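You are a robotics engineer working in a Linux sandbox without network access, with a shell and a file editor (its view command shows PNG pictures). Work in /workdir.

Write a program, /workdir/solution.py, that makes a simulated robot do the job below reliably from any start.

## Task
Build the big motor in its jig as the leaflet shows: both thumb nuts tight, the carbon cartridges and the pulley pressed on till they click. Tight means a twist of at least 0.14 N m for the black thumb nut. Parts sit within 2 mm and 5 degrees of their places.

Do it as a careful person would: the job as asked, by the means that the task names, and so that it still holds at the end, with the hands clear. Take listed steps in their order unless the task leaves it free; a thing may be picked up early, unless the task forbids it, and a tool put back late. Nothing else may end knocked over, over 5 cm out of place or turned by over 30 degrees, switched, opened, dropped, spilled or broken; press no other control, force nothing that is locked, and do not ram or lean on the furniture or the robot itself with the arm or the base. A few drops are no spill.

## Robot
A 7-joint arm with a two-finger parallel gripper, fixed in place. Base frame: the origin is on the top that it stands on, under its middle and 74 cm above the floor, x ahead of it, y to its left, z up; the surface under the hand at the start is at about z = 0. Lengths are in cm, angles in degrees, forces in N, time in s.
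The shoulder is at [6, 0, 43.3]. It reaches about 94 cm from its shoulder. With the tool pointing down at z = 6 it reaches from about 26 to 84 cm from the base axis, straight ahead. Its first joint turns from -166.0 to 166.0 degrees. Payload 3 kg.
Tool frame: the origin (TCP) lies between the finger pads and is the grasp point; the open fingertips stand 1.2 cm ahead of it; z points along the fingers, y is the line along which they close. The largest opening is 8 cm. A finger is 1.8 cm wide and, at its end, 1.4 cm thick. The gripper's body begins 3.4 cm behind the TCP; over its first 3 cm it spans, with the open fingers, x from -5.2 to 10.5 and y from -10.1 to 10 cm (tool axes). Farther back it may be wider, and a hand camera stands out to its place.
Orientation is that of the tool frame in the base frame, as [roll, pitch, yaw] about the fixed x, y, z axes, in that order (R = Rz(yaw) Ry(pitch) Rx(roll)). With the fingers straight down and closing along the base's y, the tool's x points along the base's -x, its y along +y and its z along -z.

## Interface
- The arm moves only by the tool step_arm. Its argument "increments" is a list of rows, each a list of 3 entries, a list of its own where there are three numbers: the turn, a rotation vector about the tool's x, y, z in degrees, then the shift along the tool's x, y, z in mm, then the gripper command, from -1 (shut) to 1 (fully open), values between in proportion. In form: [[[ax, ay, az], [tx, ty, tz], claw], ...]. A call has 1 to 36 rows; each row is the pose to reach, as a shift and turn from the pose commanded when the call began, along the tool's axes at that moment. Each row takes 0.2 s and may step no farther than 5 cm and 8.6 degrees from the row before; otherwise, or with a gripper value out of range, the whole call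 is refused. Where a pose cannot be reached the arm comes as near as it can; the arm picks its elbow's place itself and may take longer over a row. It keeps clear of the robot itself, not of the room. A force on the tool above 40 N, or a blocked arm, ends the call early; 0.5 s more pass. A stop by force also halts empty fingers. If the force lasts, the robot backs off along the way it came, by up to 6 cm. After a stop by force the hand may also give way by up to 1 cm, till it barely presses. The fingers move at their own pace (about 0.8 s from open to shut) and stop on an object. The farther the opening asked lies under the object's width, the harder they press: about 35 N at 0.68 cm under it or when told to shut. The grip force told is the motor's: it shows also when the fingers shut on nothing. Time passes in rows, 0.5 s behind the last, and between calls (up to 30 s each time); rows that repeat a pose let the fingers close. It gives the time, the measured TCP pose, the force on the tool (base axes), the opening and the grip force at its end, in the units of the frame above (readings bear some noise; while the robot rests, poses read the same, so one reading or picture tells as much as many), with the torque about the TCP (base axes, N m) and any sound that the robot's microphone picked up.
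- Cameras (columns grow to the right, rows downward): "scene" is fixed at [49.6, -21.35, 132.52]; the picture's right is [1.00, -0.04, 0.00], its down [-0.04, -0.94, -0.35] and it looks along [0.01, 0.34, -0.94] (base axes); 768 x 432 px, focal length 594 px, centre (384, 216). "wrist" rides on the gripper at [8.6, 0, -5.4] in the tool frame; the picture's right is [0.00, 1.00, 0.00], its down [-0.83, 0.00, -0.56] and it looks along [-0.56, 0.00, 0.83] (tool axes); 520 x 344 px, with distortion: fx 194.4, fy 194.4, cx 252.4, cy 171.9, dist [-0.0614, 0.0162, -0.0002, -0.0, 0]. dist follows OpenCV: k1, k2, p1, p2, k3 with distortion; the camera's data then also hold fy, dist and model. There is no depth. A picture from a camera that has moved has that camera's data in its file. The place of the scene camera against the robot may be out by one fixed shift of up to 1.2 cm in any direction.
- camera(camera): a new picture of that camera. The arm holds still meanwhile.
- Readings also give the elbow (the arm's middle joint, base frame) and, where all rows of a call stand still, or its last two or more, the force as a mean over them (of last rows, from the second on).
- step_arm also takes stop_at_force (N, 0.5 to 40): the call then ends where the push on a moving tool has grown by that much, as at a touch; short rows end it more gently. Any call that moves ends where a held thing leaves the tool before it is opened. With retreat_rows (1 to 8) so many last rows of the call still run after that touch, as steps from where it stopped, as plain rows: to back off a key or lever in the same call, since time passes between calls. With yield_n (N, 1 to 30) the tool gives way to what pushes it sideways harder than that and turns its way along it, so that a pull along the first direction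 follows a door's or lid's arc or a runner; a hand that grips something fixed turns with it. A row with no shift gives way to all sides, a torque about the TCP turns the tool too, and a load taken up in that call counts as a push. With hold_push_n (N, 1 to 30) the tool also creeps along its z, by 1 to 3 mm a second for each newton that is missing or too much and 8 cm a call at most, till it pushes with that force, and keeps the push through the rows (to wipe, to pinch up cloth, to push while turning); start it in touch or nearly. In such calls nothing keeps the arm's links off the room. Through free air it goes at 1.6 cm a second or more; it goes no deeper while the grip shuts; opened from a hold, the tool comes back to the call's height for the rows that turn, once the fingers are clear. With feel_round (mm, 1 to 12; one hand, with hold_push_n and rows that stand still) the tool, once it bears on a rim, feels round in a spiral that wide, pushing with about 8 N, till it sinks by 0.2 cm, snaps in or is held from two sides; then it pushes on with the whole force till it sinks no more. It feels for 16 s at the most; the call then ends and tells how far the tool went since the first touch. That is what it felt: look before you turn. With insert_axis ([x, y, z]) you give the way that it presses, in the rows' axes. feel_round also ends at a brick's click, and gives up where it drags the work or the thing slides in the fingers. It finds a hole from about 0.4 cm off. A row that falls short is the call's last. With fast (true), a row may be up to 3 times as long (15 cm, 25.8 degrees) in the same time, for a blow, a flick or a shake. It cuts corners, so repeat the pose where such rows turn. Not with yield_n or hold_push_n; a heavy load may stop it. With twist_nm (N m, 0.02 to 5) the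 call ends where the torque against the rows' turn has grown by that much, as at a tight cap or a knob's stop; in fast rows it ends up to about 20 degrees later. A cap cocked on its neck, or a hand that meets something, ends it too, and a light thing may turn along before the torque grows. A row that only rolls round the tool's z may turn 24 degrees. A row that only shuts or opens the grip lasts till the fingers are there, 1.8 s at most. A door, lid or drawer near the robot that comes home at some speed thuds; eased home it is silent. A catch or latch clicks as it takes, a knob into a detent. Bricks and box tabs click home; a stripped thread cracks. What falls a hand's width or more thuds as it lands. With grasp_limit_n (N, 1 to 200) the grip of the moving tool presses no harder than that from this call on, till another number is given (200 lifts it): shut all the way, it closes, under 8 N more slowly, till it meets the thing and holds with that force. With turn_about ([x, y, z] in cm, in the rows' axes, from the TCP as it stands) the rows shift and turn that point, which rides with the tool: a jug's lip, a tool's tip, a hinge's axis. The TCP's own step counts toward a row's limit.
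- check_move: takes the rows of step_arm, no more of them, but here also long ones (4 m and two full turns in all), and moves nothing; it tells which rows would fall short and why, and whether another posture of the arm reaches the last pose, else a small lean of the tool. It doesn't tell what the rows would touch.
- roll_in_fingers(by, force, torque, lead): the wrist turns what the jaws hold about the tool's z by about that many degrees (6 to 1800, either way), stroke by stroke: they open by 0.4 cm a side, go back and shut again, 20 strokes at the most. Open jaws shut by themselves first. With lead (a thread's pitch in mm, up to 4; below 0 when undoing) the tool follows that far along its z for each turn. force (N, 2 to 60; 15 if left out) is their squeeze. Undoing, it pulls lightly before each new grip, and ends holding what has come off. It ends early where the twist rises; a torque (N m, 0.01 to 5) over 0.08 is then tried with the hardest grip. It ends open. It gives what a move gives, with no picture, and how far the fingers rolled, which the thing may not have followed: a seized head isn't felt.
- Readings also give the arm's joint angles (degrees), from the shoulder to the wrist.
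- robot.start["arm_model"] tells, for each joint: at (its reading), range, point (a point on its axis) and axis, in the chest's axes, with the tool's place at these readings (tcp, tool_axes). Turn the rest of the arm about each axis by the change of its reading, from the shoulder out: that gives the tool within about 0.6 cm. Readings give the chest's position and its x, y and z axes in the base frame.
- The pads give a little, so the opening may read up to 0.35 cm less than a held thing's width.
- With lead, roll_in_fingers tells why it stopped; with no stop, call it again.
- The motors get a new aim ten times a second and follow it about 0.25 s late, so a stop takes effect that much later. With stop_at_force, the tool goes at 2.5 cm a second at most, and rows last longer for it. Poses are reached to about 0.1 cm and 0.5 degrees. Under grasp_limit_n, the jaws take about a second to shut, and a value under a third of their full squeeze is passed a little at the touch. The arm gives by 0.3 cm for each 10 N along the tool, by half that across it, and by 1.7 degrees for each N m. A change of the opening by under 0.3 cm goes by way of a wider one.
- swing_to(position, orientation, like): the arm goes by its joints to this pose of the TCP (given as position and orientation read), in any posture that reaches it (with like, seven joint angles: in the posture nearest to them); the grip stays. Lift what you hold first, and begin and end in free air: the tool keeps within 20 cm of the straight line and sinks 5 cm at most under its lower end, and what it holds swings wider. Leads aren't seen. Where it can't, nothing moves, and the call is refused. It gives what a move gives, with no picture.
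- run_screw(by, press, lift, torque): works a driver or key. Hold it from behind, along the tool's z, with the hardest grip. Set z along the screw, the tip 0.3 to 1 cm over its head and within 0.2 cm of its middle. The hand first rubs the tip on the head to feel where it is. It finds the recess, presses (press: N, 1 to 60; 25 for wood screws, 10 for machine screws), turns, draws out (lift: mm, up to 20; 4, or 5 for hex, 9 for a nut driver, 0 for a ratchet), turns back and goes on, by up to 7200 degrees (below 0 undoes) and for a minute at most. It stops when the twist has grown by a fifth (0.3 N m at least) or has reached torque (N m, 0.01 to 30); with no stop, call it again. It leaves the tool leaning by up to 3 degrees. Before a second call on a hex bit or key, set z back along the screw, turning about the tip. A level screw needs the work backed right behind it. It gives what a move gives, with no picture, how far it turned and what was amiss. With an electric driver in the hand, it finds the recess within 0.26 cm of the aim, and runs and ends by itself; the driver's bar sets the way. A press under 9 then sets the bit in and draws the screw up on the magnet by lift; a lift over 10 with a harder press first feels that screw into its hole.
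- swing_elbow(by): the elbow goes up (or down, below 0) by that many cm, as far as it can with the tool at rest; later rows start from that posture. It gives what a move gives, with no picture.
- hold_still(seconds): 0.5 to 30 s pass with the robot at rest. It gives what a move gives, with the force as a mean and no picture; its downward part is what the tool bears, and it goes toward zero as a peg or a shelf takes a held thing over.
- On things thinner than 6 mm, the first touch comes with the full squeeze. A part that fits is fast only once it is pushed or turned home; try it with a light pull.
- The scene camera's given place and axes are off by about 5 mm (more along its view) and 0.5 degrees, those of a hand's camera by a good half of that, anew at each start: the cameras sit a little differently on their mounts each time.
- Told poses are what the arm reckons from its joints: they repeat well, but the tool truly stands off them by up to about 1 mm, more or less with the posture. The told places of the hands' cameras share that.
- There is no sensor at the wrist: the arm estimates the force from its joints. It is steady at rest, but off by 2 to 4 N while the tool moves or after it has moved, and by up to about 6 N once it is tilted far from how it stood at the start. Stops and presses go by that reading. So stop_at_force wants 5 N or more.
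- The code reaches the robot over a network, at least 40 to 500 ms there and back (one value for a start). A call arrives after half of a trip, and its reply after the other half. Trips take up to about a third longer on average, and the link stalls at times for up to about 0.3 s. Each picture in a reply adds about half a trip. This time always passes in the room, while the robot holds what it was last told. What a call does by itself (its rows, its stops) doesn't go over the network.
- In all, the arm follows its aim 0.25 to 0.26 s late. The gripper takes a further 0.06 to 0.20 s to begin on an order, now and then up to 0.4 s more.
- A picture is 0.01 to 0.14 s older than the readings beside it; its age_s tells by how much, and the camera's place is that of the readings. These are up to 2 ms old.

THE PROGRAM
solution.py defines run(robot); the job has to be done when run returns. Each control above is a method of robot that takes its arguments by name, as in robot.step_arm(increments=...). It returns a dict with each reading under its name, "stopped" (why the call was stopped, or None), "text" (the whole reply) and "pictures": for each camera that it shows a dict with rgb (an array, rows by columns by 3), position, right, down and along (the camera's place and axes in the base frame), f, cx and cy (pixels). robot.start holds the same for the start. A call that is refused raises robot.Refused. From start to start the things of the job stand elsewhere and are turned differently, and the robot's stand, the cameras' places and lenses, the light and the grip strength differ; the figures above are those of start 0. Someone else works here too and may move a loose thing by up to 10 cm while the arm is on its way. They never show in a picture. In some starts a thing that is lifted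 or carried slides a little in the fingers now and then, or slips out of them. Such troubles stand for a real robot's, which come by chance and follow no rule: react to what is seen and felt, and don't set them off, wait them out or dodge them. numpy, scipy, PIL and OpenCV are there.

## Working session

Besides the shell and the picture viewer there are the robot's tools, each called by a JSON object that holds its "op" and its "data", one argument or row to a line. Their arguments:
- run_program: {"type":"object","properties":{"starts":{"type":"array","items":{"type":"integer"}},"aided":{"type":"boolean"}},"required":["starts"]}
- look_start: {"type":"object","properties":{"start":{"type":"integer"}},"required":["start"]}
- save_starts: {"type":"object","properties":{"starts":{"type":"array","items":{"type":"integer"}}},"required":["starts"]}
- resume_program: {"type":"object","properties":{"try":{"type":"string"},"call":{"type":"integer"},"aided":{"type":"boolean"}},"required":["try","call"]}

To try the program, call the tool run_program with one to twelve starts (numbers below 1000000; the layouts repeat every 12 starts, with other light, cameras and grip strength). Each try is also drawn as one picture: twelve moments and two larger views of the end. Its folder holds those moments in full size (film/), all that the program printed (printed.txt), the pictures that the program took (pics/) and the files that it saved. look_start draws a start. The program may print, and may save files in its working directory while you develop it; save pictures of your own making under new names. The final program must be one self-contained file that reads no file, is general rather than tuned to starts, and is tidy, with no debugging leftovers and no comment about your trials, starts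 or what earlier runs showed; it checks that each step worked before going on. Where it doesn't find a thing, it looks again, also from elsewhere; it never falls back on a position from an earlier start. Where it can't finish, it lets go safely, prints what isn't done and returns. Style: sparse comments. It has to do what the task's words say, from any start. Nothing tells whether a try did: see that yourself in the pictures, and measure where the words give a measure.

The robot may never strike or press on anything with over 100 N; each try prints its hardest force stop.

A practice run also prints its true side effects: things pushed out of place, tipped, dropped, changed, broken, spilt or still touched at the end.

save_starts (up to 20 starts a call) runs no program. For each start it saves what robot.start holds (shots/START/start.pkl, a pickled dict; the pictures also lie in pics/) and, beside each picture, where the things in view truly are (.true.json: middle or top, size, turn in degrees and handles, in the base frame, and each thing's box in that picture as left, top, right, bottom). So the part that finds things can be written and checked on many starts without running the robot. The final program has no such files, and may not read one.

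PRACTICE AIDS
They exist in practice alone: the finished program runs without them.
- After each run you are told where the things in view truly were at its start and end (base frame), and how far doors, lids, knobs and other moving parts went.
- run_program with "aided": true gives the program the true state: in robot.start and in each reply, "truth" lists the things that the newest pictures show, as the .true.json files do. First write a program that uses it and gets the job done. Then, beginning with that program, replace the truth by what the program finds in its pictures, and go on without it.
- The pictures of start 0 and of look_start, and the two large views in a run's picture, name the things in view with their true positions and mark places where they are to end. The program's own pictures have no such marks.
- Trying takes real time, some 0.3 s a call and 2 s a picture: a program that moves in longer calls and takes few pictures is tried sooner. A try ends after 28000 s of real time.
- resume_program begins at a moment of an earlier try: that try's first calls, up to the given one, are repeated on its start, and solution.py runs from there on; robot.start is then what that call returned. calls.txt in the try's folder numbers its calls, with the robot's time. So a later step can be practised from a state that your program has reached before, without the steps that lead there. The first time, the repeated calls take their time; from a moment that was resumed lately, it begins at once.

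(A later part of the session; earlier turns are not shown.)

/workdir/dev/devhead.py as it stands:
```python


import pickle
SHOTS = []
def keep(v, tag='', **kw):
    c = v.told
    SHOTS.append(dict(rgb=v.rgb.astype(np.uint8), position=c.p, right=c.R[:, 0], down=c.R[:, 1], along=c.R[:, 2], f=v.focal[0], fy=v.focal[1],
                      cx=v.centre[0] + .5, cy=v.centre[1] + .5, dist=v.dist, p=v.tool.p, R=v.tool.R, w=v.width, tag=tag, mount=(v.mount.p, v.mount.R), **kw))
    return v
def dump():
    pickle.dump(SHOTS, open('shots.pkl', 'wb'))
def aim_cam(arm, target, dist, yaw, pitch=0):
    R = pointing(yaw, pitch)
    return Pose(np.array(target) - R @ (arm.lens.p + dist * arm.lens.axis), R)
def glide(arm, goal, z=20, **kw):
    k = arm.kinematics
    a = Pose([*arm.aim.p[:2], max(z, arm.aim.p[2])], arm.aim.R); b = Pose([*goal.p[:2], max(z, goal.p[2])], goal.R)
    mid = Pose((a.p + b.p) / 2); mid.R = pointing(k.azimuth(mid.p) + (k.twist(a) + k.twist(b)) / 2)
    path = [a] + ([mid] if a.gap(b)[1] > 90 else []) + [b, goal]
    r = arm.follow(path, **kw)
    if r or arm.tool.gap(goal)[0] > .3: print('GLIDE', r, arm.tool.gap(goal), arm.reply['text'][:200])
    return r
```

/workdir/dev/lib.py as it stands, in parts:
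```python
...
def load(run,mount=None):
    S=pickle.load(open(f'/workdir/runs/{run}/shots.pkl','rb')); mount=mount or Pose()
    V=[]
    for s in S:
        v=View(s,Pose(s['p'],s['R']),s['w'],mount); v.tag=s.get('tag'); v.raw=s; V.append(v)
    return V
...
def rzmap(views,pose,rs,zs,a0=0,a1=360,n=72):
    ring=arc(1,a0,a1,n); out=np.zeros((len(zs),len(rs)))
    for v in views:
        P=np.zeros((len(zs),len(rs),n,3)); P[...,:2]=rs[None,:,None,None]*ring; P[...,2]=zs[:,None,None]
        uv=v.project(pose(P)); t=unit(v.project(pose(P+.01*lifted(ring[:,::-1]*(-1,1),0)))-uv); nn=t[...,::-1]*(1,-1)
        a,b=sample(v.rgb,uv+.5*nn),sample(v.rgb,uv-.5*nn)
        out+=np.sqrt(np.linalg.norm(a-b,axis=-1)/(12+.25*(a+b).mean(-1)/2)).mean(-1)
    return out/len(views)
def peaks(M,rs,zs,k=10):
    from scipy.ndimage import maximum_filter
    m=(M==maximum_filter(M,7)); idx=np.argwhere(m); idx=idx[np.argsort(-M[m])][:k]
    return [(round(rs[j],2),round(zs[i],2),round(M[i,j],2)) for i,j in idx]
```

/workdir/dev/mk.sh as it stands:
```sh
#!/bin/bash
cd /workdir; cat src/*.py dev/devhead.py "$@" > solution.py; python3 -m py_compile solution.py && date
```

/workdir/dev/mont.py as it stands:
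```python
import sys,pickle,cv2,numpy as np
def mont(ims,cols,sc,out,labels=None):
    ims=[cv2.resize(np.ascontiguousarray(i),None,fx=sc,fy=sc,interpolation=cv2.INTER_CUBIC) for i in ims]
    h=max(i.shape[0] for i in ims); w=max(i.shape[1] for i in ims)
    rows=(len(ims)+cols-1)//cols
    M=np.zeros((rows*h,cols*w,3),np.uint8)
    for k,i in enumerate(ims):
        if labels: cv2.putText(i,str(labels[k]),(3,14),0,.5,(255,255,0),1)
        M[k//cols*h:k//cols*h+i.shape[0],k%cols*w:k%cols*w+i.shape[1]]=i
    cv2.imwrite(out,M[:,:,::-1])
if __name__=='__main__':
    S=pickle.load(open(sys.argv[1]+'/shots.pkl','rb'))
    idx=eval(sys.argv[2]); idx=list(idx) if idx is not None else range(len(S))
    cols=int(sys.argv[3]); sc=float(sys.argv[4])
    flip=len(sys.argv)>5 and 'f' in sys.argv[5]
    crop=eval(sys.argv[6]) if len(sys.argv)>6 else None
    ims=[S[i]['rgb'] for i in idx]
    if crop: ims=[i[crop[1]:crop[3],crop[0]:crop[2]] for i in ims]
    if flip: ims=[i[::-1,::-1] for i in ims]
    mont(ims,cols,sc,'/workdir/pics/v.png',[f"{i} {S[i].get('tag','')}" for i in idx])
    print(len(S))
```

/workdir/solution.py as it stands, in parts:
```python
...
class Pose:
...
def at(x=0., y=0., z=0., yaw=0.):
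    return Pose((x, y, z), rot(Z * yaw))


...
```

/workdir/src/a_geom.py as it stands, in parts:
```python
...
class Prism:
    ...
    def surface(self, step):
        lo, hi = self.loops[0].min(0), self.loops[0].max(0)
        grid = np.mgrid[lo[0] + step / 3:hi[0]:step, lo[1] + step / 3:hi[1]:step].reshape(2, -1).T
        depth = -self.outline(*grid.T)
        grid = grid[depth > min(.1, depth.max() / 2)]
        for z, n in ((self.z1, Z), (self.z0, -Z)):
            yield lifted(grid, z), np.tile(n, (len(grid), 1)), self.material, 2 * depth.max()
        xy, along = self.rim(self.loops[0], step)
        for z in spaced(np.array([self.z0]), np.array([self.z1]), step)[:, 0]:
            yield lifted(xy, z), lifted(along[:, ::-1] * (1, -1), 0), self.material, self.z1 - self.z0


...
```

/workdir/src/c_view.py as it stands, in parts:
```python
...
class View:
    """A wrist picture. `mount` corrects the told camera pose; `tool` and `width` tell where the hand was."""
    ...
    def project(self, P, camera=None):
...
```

{"op": "run_program", "data": {
  "starts": [4]
}}

```text
start 4: the program ran to its end; ended at 192 s after 142 calls; force stops 0; side effects: none; picture: runs/008_start4/film.png
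truly, at the start (base frame, cm): red pole piece middle [31.8, 19.7, 3.9], turned -21.0 degrees; blue pole piece middle [24.9, 30.7, 3.9], turned 24.0 degrees; ball bearing middle [38.5, 16.0, 3.0], turned 0.0 degrees; ball bearing middle [63.5, 16.0, 3.0], turned 0.0 degrees; armature middle [37.6, 30.5, 7.3], turned -155.0 degrees; steel motor housing middle [33.0, 8.8, 3.0], turned 174.0 degrees; brass spacer middle [45.3, 34.5, 2.6], turned 123.0 degrees; motor end plate middle [63.9, 33.8, 2.5], turned -87.0 degrees; white impeller middle [54.7, 9.2, 0.9], turned -18.0 degrees; black thumb nut middle [47.1, 29.9, 2.5], turned -150.0 degrees; black thumb nut middle [78.4, 7.9, 0.7], turned -158.0 degrees; carbon cartridge middle [52.1, 33.5, 3.3], turned -130.0 degrees; carbon cartridge middle [76.0, 35.5, 3.3], turned 30.0 degrees; brass pulley middle [80.8, 33.0, 2.5], turned 18.0 degrees; leaflet middle [45.0, 55.5, 13.3], turned 0.0 degrees; big motor board middle [51.0, 27.5, 2.6], turned 0.0 degrees
truly, at the end (base frame, cm): red pole piece middle [31.8, 19.7, 3.9], turned -21.0 degrees; blue pole piece middle [24.9, 30.7, 3.9], turned 24.0 degrees; ball bearing middle [38.5, 16.0, 3.0], turned 0.0 degrees; ball bearing middle [63.5, 16.0, 3.0], turned 0.0 degrees; armature middle [37.6, 30.5, 7.3], turned -155.0 degrees; steel motor housing middle [33.0, 8.8, 3.0], turned 174.0 degrees; brass spacer middle [45.3, 34.5, 2.6], turned 123.0 degrees; motor end plate middle [63.9, 33.8, 2.5], turned -87.0 degrees; white impeller middle [54.7, 9.2, 0.9], turned -18.0 degrees; black thumb nut middle [47.1, 29.9, 2.5], turned -150.0 degrees; black thumb nut middle [78.4, 7.9, 0.7], turned -158.0 degrees; carbon cartridge middle [52.1, 33.5, 3.3], turned -130.0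 degrees; carbon cartridge middle [76.0, 35.5, 3.3], turned 30.0 degrees; brass pulley middle [80.8, 33.0, 2.5], turned 18.0 degrees; motor end bell middle [51.0, 20.5, 6.2], turned 0.0 degrees; big motor board middle [51.0, 27.5, 2.6], turned 0.0 degrees
 None), (86, 'would fall s', None)]
-10 [(76, 'every row is', 69), (78, 'every row is', 59), (80, 'every row is', 46), (81, 'every row is', 34), (82, 'would fall s', None), (83, 'would fall s', None), (84, 'would fall s', None), (85, 'would fall s', None), (86, 'would fall s', None)]
-20 [(76, 'every row is', 78), (78, 'every row is', 70), (80, 'every row is', 61), (81, 'every row is', 55), (82, 'every row is', 49), (83, 'every row is', 38), (84, 'would fall s', None), (85, 'would fall s', None), (86, 'would fall s', None)]
-30 [(76, 'every row is', 82), (78, 'every row is', 75), (80, 'every row is', 68), (81, 'every row is', 63), (82, 'every row is', 58), (83, 'every row is', 53), (84, 'every row is', 44), (85, 'every row is', None), (86, 'would fall s', None)]
-40 [(76, 'every row is', 83), (78, 'every row is', 77), (80, 'every row is', 70), (81, 'every row is', 66), (82, 'every row is', 61), (83, 'every row is', 56), (84, 'every row is', 50), (85, 'every row is', 41), (86, 'would fall s', None)]
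-50 [(76, 'every row is', 81), (78, 'every row is', 75), (80, 'every row is', 68), (81, 'every row is', 64), (82, 'every row is', 59), (83, 'every row is', 54), (84, 'every row is', 48), (85, 'every row is', None), (86, 'would fall s', None)]
err [ 0.01 -0.02  0.06] (0.06403124237432685, 0.24502017006511437) (0.07670538160356136, 0.11731694638965179)
small [0.03 0.05 0.06] [ 0.03 -0.01 -0.07] (0.07681145747868699, 0.3317413324360927)
small [0.03 0.05 0.03] [0.02 0.05 0.03] (0.06164414002968903, 0.2448776644952649)
small [0.01 0.07 0.06] [ 0.03  0.05 -0.02] (0.06164414002968787, 0.3605550008177977)
small [0.02 0.03 0.  ] [-0.04  0.08  0.  ] (0.08944271909998967, 0.3605550008177832)
t: 39.1
position: [54.91, 20.21, 19.95]
orientation: [179.8, -0.3, 180.0]
wrist_force: [-0.2, 0.7, -0.3]
mean force: [0.27, 0.87, -0.39]
ft_
0 [51.02 20.55  6.09] [-0.8  0.7  0.2] stopped in row 20: the force o [-0.13, -0.09, 0.01]
25 [50.97 20.58  6.12] [-1.1  0.4  0.1] stopped in row 19: the force o [-0.27, -0.17, 0.07]
32 [50.98 20.52  4.54] [-0.3  0.7  3.1] None [-0.27, 0.02, -0.25]
38 [50.97 20.51  4.51] [-0.4  1.3  0.8] stopped in row 25: the force o [-0.33, -0.18, -0.03]
44 [50.95 20.53  4.53] [-0.5  0.5  4.5] None [-0.24, -0.07, 0.05]
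50 [51.03 20.53  4.54] [-0.5  1.2  1.4] stopped in row 25: the force o [-0.32, -0.06, 0.05]
90 [51.   20.54  9.87] [0.  0.1 1.3] stopped in row 2: the force on [-0.16, -0.12, 0.03]
-38 [50.98 20.51  4.53] [-0.2  0.   3.7] None [-0.15, 0.01, 0.03]
```

```bash
cd /workdir; cat runs/$(ls runs | tail -1)/printed.txt | cut -c1-420 | grep -v "^chest\|^elbow\|^grip\|^ft_t\|^wrist_f" | head -48
```

```text
{'stopped': None, 'text': 'every row is in reach', 'every row is in reach': '', 'pictures': {}}
{'stopped': None, 'text': 'would fall short: row 2, 3 (row 2: the arm is stretched; short by 9.1 cm and 0.0 degrees; another posture of the arm reaches the last pose)', 'would fall short': 'row 2, 3 (row 2: the arm is stretched; short by 9.1 cm and 0.0 degrees; another posture of the arm reaches the last pose)', 'pictures': {}}
{'stopped': None, 'text': 'every row is in reach', 'every row is in reach': '', 'pictures': {}}
t: 5.5
position: [84.18, 20.0, 24.99]
orientation: [-180.0, 0.0, 179.9]
joint angles: [16.4, 73.1, -7.2, 27.6, 7.0, 79.5, 13.1]
out of reach, approached as far as the arm can: row 8 (row 8: the arm is stretched; short by 2.8 cm and 0.0 degrees)
joints allow a turn about the tool's z of: [110.0, -220.0]
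t: 8.0
position: [59.13, 19.97, 24.96]
orientation: [-180.0, 0.3, 179.9]
joint angles: [35.8, 18.8, -15.2, 123.7, 7.8, 38.1, 15.4]
joints allow a turn about the tool's z of: [130.0, -270.0]
0 [(76, 'every row is', 54), (78, 'every row is', 35), (80, 'would fall s', None), (81, 'would fall s', None), (82, 'would fall s', None), (83, 'would fall s', None), (84, 'would fall s', None), (85, 'would fall s', None), (86, 'would fall s', None)]
-10 [(76, 'every row is', 69), (78, 'every row is', 59), (80, 'every row is', 46), (81, 'every row is', 34), (82, 'would fall s', None), (83, 'would fall s', None), (84, 'would fall s', None), (85, 'would fall s', None), (86, 'would fall s', None)]
-20 [(76, 'every row is', 78), (78, 'every row is', 70), (80, 'every row is', 61), (81, 'every row is', 55), (82, 'every row is', 49), (83, 'every row is', 38), (84, 'would fall s', None), (85, 'would fall s', None), (86, 'would fall s', None)]
-30 [(76, 'every row is', 82), (78, 'every row is', 75), (80, 'every row is', 68), (81, 'every row is', 63), (82, 'every row is', 58), (83, 'every row is', 53), (84, 'every row is', 44), (85, 'every row is', None), (86, 'would fall s', None)]
-40 [(76, 'every row is', 83), (78, 'every row is', 77), (80, 'every row is', 70), (81, 'every row is', 66), (82, 'every row is', 61), (83, 'every row is', 56), (84, 'every row is', 50), (85, 'every row is', 41), (86, 'would fall s', None)]
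-50 [(76, 'every row is', 81), (78, 'every row is', 75), (80, 'every row is', 68), (81, 'every row is', 64), (82, 'every row is', 59), (83, 'every row is', 54), (84, 'every row is', 48), (85, 'every row is', None), (86, 'would fall s', None)]
err [ 0.01 -0.02  0.06] (0.06403124237432685, 0.24502017006511437) (0.07670538160356136, 0.11731694638965179)
small [0.03 0.05 0.06] [ 0.03 -0.01 -0.07] (0.07681145747868699, 0.3317413324360927)
small [0.03 0.05 0.03] [0.02 0.05 0.03] (0.06164414002968903, 0.2448776644952649)
small [0.01 0.07 0.06] [ 0.03  0.05 -0.02] (0.06164414002968787, 0.3605550008177977)
small [0.02 0.03 0.  ] [-0.04  0.08  0.  ] (0.08944271909998967, 0.3605550008177832)
t: 39.1
position: [54.91, 20.21, 19.95]
orientation: [179.8, -0.3, 180.0]
mean force: [0.27, 0.87, -0.39]
ft_
0 [51.02 20.55  6.09] [-0.8  0.7  0.2] stopped in row 20: the force o [-0.13, -0.09, 0.01]
25 [50.97 20.58  6.12] [-1.1  0.4  0.1] stopped in row 19: the force o [-0.27, -0.17, 0.07]
32 [50.98 20.52  4.54] [-0.3  0.7  3.1] None [-0.27, 0.02, -0.25]
38 [50.97 20.51  4.51] [-0.4  1.3  0.8] stopped in row 25: the force o [-0.33, -0.18, -0.03]
44 [50.95 20.53  4.53] [-0.5  0.5  4.5] None [-0.24, -0.07, 0.05]
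50 [51.03 20.53  4.54] [-0.5  1.2  1.4] stopped in row 25: the force o [-0.32, -0.06, 0.05]
90 [51.   20.54  9.87] [0.  0.1 1.3] stopped in row 2: the force on [-0.16, -0.12, 0.03]
-38 [50.98 20.51  4.53] [-0.2  0.   3.7] None [-0.15, 0.01, 0.03]
```

```bash
cd /workdir
python3 dev/mont.py runs/008_start4 "[8,9,10,11,12,14]" 3 5.5 f "(197,120,307,225)"; cd dev; cat > m3.py <<'EOF'
from lib import *
mount=Pose(*pickle.load(open('mount4.pkl','rb')))
V=load('008_start4',mount)[8:]
rs,zs=np.arange(.2,2.8,.02),np.arange(1.6,3.8,.04)
M=rzmap(V,at(51.05,20.6),rs,zs); print([tuple(map(float,p)) for p in peaks(M,rs,zs,14)])
M=np.maximum(rzmap(V,at(51.05,20.6),rs,zs,45,135,24),rzmap(V,at(51.05,20.6),rs,zs,225,315,24)); print([tuple(map(float,p)) for p in peaks(M,rs,zs,14)])
M=rzmap(V,at(51.05,20.6),rs,zs,-25,25,16)+rzmap(V,at(51.05,20.6),rs,zs,155,205,16); print([tuple(map(float,p)) for p in peaks(M,rs,zs,14)])
EOF
python3 m3.py
```

```text
17
[(0.42, 2.92, 1.55), (2.24, 3.12, 1.24), (1.62, 3.32, 1.22), (1.22, 3.08, 0.98), (1.24, 3.32, 0.97), (0.28, 2.36, 0.94), (0.4, 2.16, 0.93), (1.34, 2.16, 0.8), (1.38, 1.6, 0.73), (1.2, 2.08, 0.72), (1.82, 1.72, 0.72), (1.2, 2.24, 0.71), (1.36, 3.76, 0.71), (2.12, 2.04, 0.7)]
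[(1.6, 3.36, 1.72), (0.44, 2.92, 1.71), (2.24, 3.12, 1.67), (1.24, 3.28, 1.05), (0.4, 3.52, 1.05), (0.42, 2.16, 1.01), (1.24, 2.96, 0.98), (2.7, 2.44, 0.96), (0.42, 1.8, 0.95), (1.64, 2.52, 0.91), (0.22, 2.0, 0.9), (1.4, 2.28, 0.89), (2.78, 1.84, 0.88), (2.68, 2.0, 0.87)]
[(0.44, 2.92, 2.93), (1.22, 3.08, 1.96), (1.1, 3.24, 1.95), (1.22, 3.36, 1.93), (0.4, 2.08, 1.81), (1.32, 2.28, 1.65), (2.38, 3.12, 1.53), (0.26, 1.68, 1.42), (1.84, 1.76, 1.39), (2.24, 3.36, 1.38), (1.9, 1.6, 1.37), (1.74, 1.84, 1.34), (0.7, 2.08, 1.22), (2.34, 2.24, 1.18)]
```

View /workdir/pics/v.png

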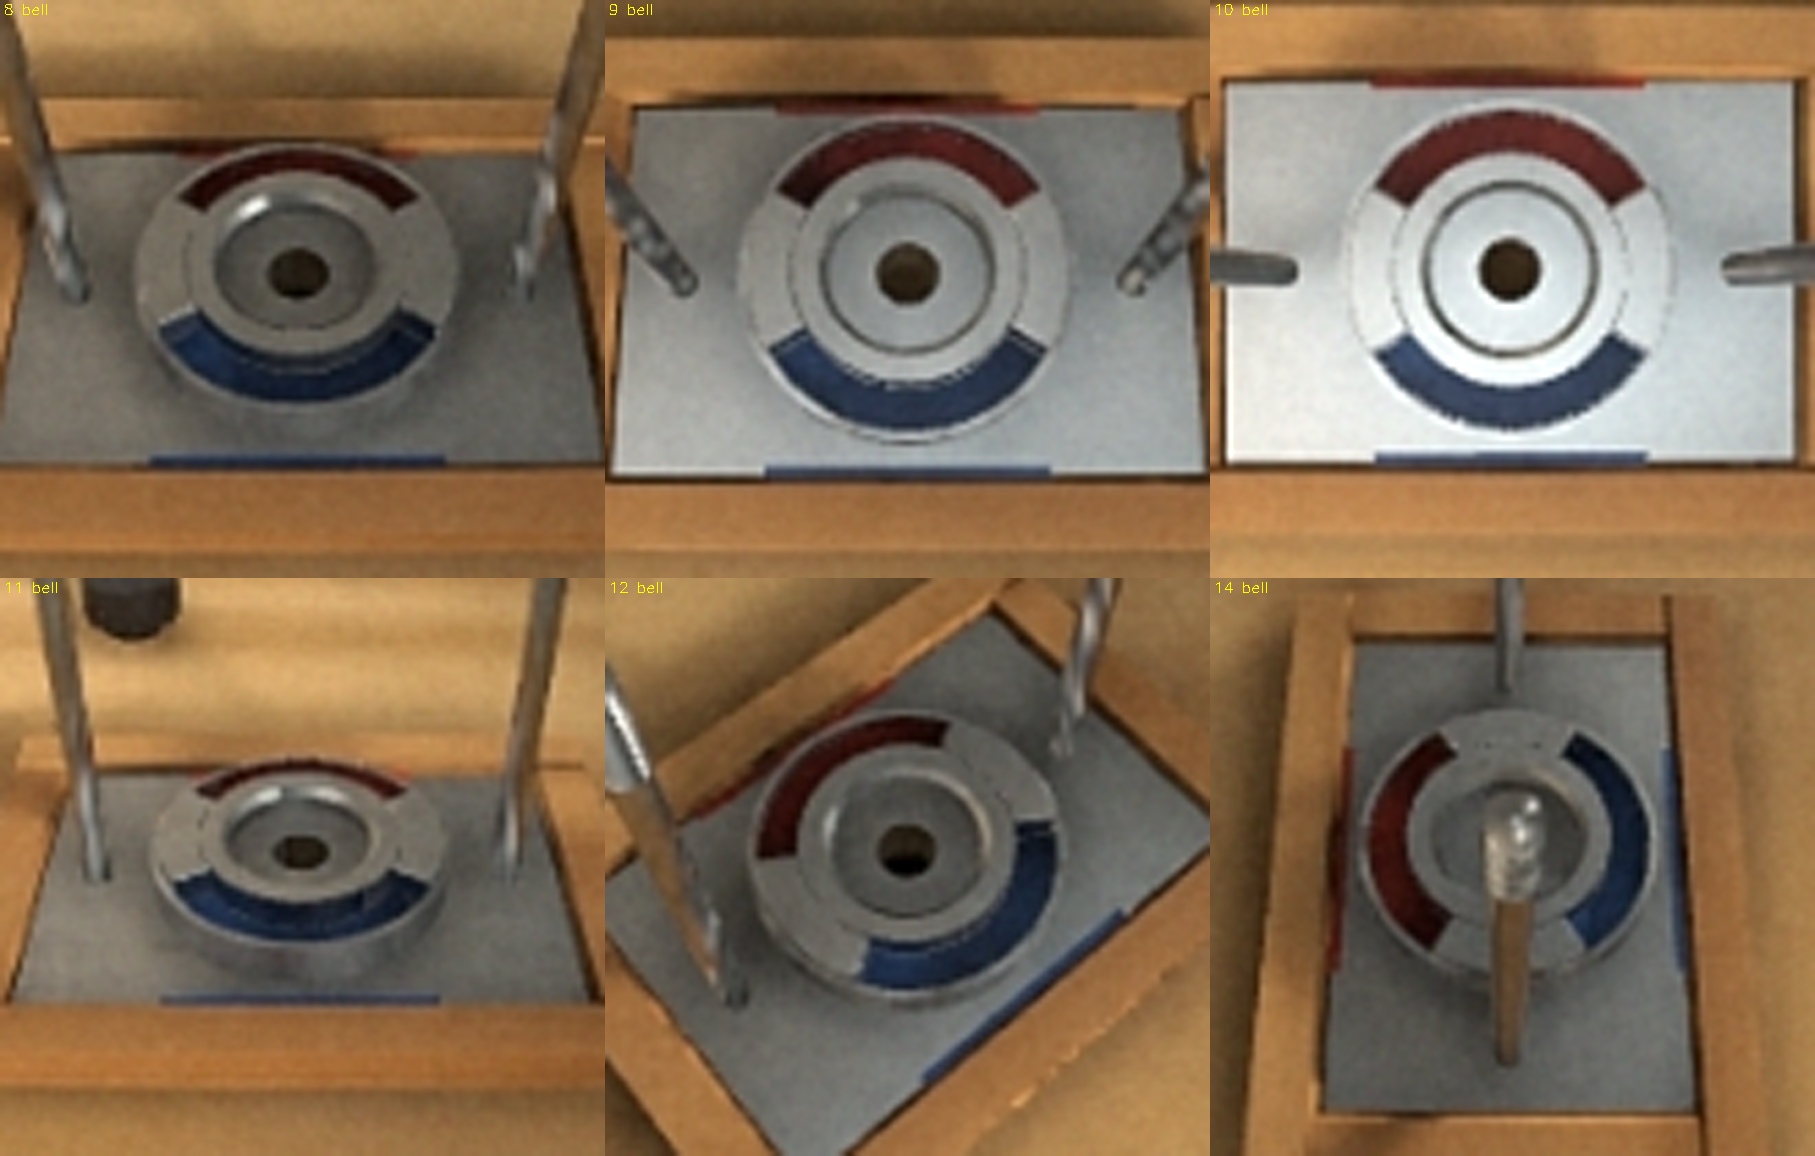

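View /workdir/pics/v.png

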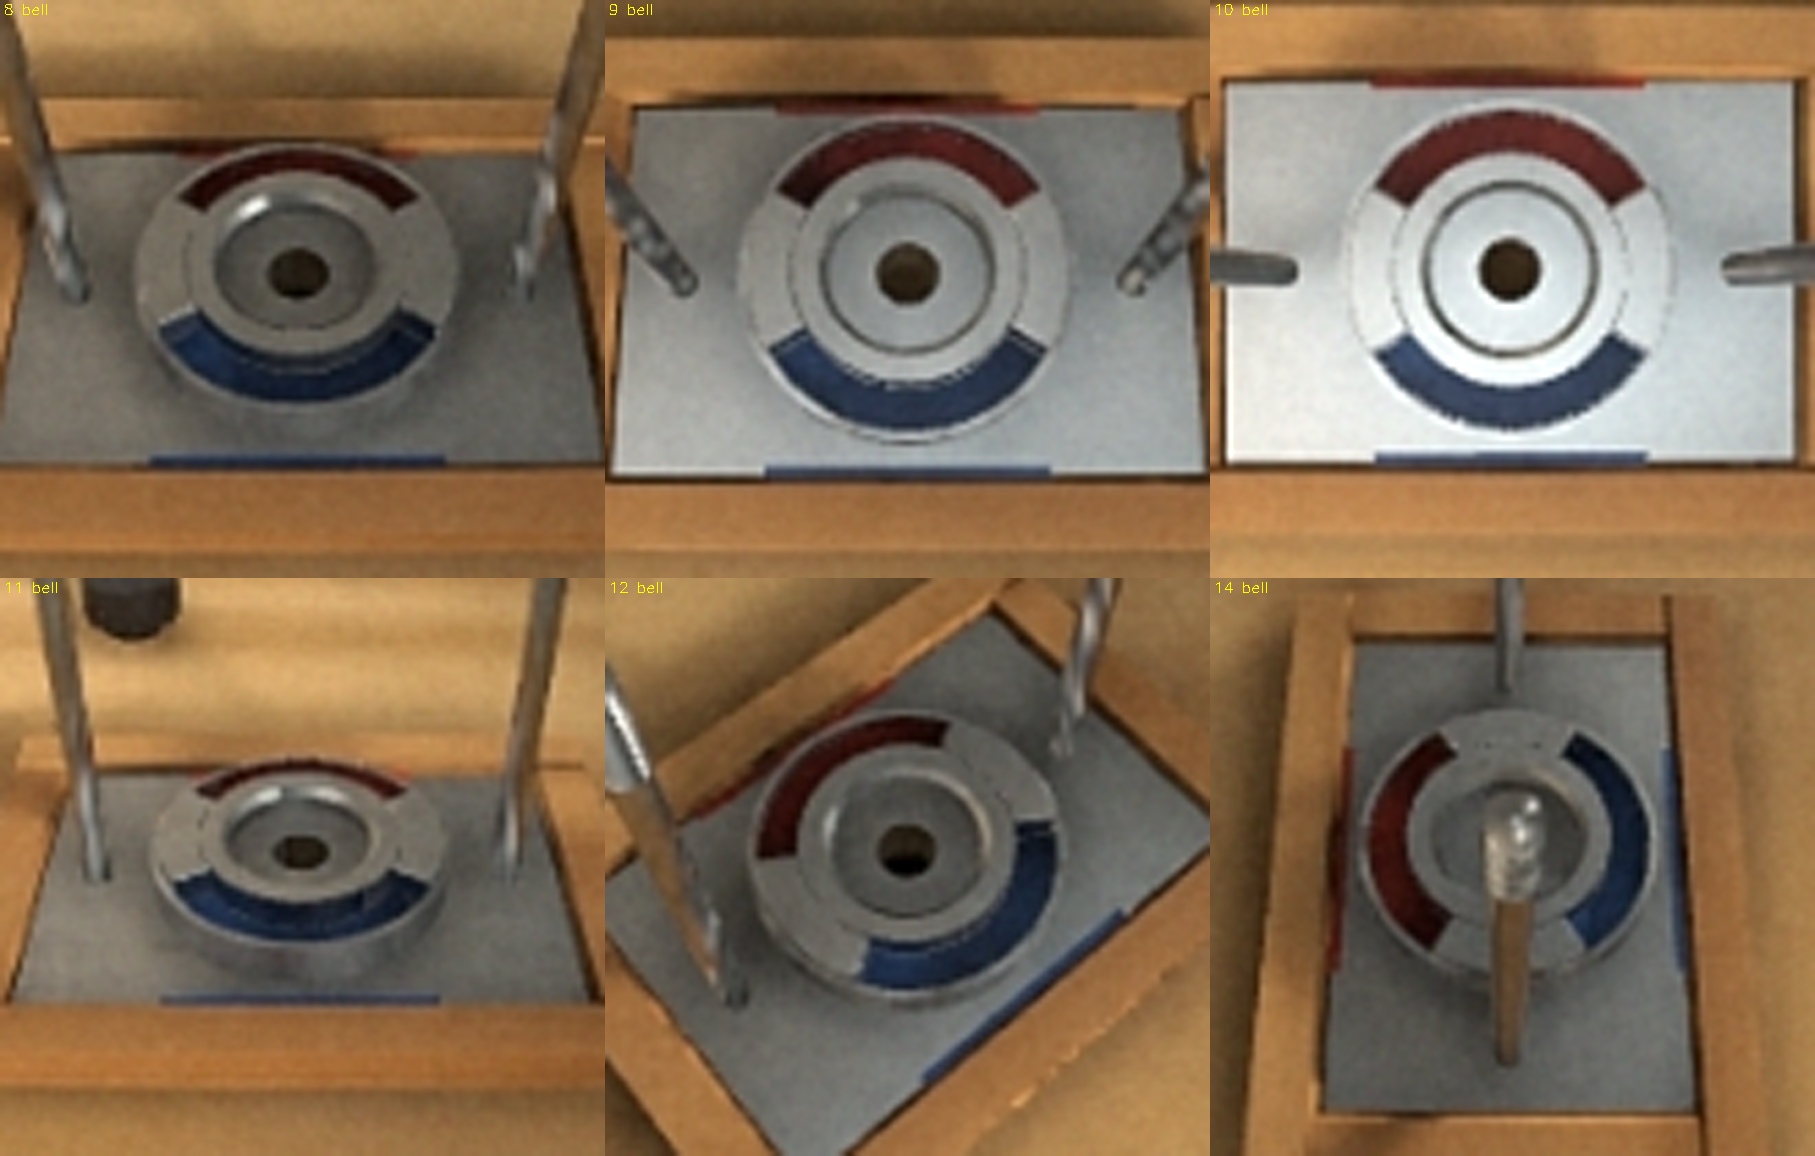

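```bash
cd /workdir; sed -i 's/depth.max() \/ 2/depth.max(initial=0) \/ 2/; s/2 \* depth.max()/2 * depth.max(initial=0)/' src/a_geom.py; cd dev; sed -i 's/sl=2.,sw=.13,/sl=2.,/; s/^def bell(\(.*\)):$/def bell(\1):\n    sw=.13/; s/sc=350\/h/sc=270\/h/; s/mont(ims,2/mont(ims,3/; s/\[4,8\]/[4]/' m4.py; time python3 m4.py
```

```text
bell {'zp': 2.39, 'R': 2.33, 'zt': 3.27, 'Ri': 1.61, 'Ro': 2.24, 'a': 58.73, 'zs': 3.17, 'rc': 1.24, 'rp': 1.16, 'zf': 2.98, 'rh': 0.44, 'xr': 3.31, 'rr': 0.22, 'rt': 0.24, 'z1': 9.32, 'sl': 2.01, 'L': 8.35, 'W': 5.55} [51.04 20.59  0.  ] 0.2
plate {'a': 3.32, 'b': 2.04, 'r1': 0.31, 'r2': 0.35, 'h': 1.01, 'R': 1.33, 'ri': 1.1, 'zf': 1.02, 'rc': 0.68, 'zt': 1.36} [63.93 33.87  1.8 ] -87.1
pole {'Ro': 2.22, 'Ri': 1.68, 'a': 54.36, 'h': 4.24} [31.22 18.3   1.8 ] -20.9
armature {'R': 2.27, 'zd': 5.69, 'td': 0.3, 'rb': 0.88, 'rc': 1.52, 'z0': 2.29, 'z1': 5.0, 'rs': 0.39} [37.65 30.61  1.8 ] -0.0
housing {'R': 2.64, 'Ri': 2.45} [33.04  8.89  0.  ] 0.0
nut {'R': 1.08, 'rh': 0.27, 'rc': 0.64, 'hc': 0.44} [47.15 29.99  1.8 ] -0.0
nut {'R': 1.08, 'rh': 0.23, 'rc': 0.65, 'hc': 0.39} [78.4   8.02  1.4 ] -0.0
real	0m10.501s
user	0m11.394s
sys	0m0.678s
```

```bash
cd /workdir; ls src dev runs
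```

```text
dev:
base.py
devhead.py
e1.py
e2.py
e3.py
e4.py
e5.py
lib.py
m1.py
m2.py
m3.py
m4.py
mk.sh
mont.py
mount4.pkl

runs:
002_start4
004_start4
005_start4
006_start1
006_start4
006_start5
007_start4
007_start5
008_start4

src:
a_geom.py
b_models.py
c_view.py
e_arm.py
```

View /workdir/pics/v.png

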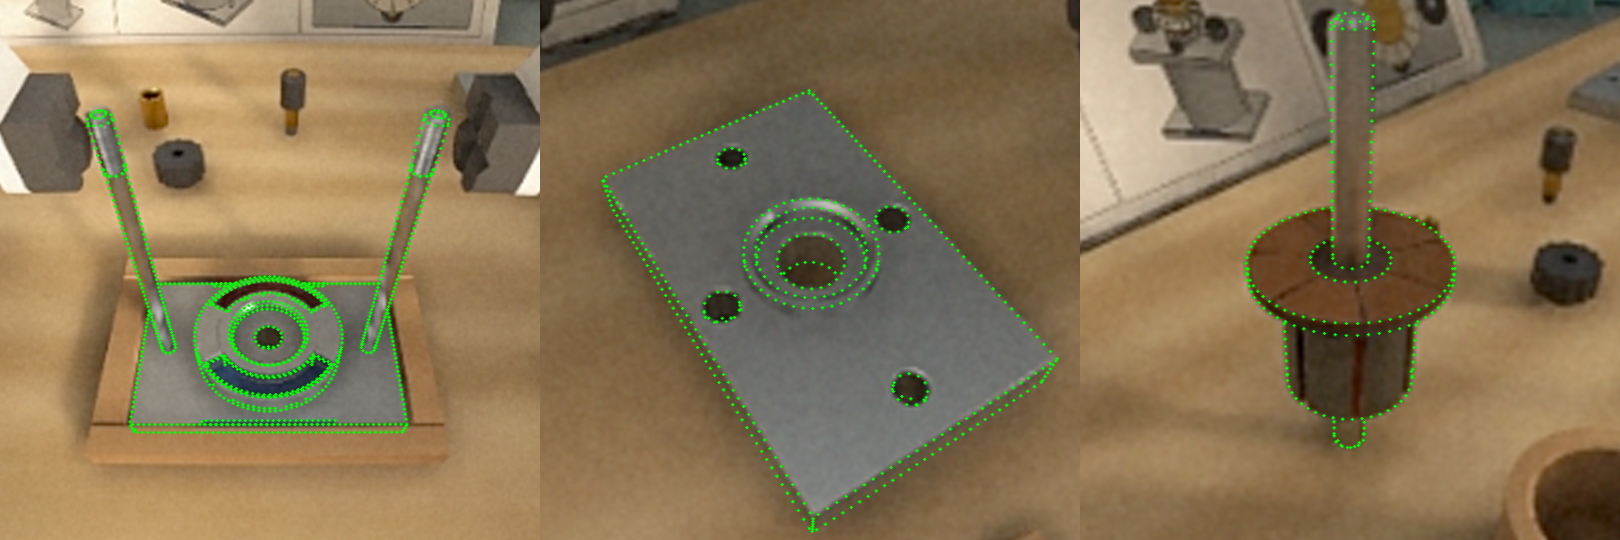

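```bash
cd /workdir/dev; cat > m5.py <<'EOF'
from lib import *
def sc(s):
    p=pickle.load(open(f'/workdir/shots/{s}/start.pkl','rb'))['pictures']['scene']; return View(p,Pose((0,0,900)),8,Pose())
def ortho(v,fr,x0,x1,y0,y1,z,k):
    xs,ys=np.arange(x0,x1,1/k),np.arange(y1,y0,-1/k); G=np.stack([*np.meshgrid(xs,ys),np.full((len(ys),len(xs)),z)],-1)
    im=cv2.remap(v.rgb,v.project(fr(G)).astype(np.float32),None,cv2.INTER_CUBIC).clip(0,255); return (255*(im/255)**.7).astype(np.uint8)
def grid(im,x0,x1,y0,y1,k,st):
    for x in range(int(np.ceil(x0/st))*st,x1,st):
        for y in range(int(np.ceil(y0/st))*st,y1,st): cv2.circle(im,(int((x-x0)*k),int((y1-y)*k)),2,(0,255,0) if x*y==0 else (255,0,255),-1)
    return im
ims=[grid(ortho(sc(s),Pose(),-20,30,-25,25,10,8),-20,30,-25,25,8,5) for s in (0,6,8,11)]
mount=Pose(*pickle.load(open('mount4.pkl','rb')))
V=load('004_start4',mount)
a=grid(ortho(V[10],at(51.05,20.6),-30,2,-8,8,1.8,25),-30,2,-8,8,25,2); b=grid(ortho(V[10],at(51.05,20.6),-2,30,-8,8,1.8,25),-2,30,-8,8,25,2)
cv2.imwrite('/workdir/pics/v.png',np.vstack([np.hstack(ims),np.hstack([a,b])])[:,:,::-1])
EOF
python3 m5.py
```

```text
(no output)
```

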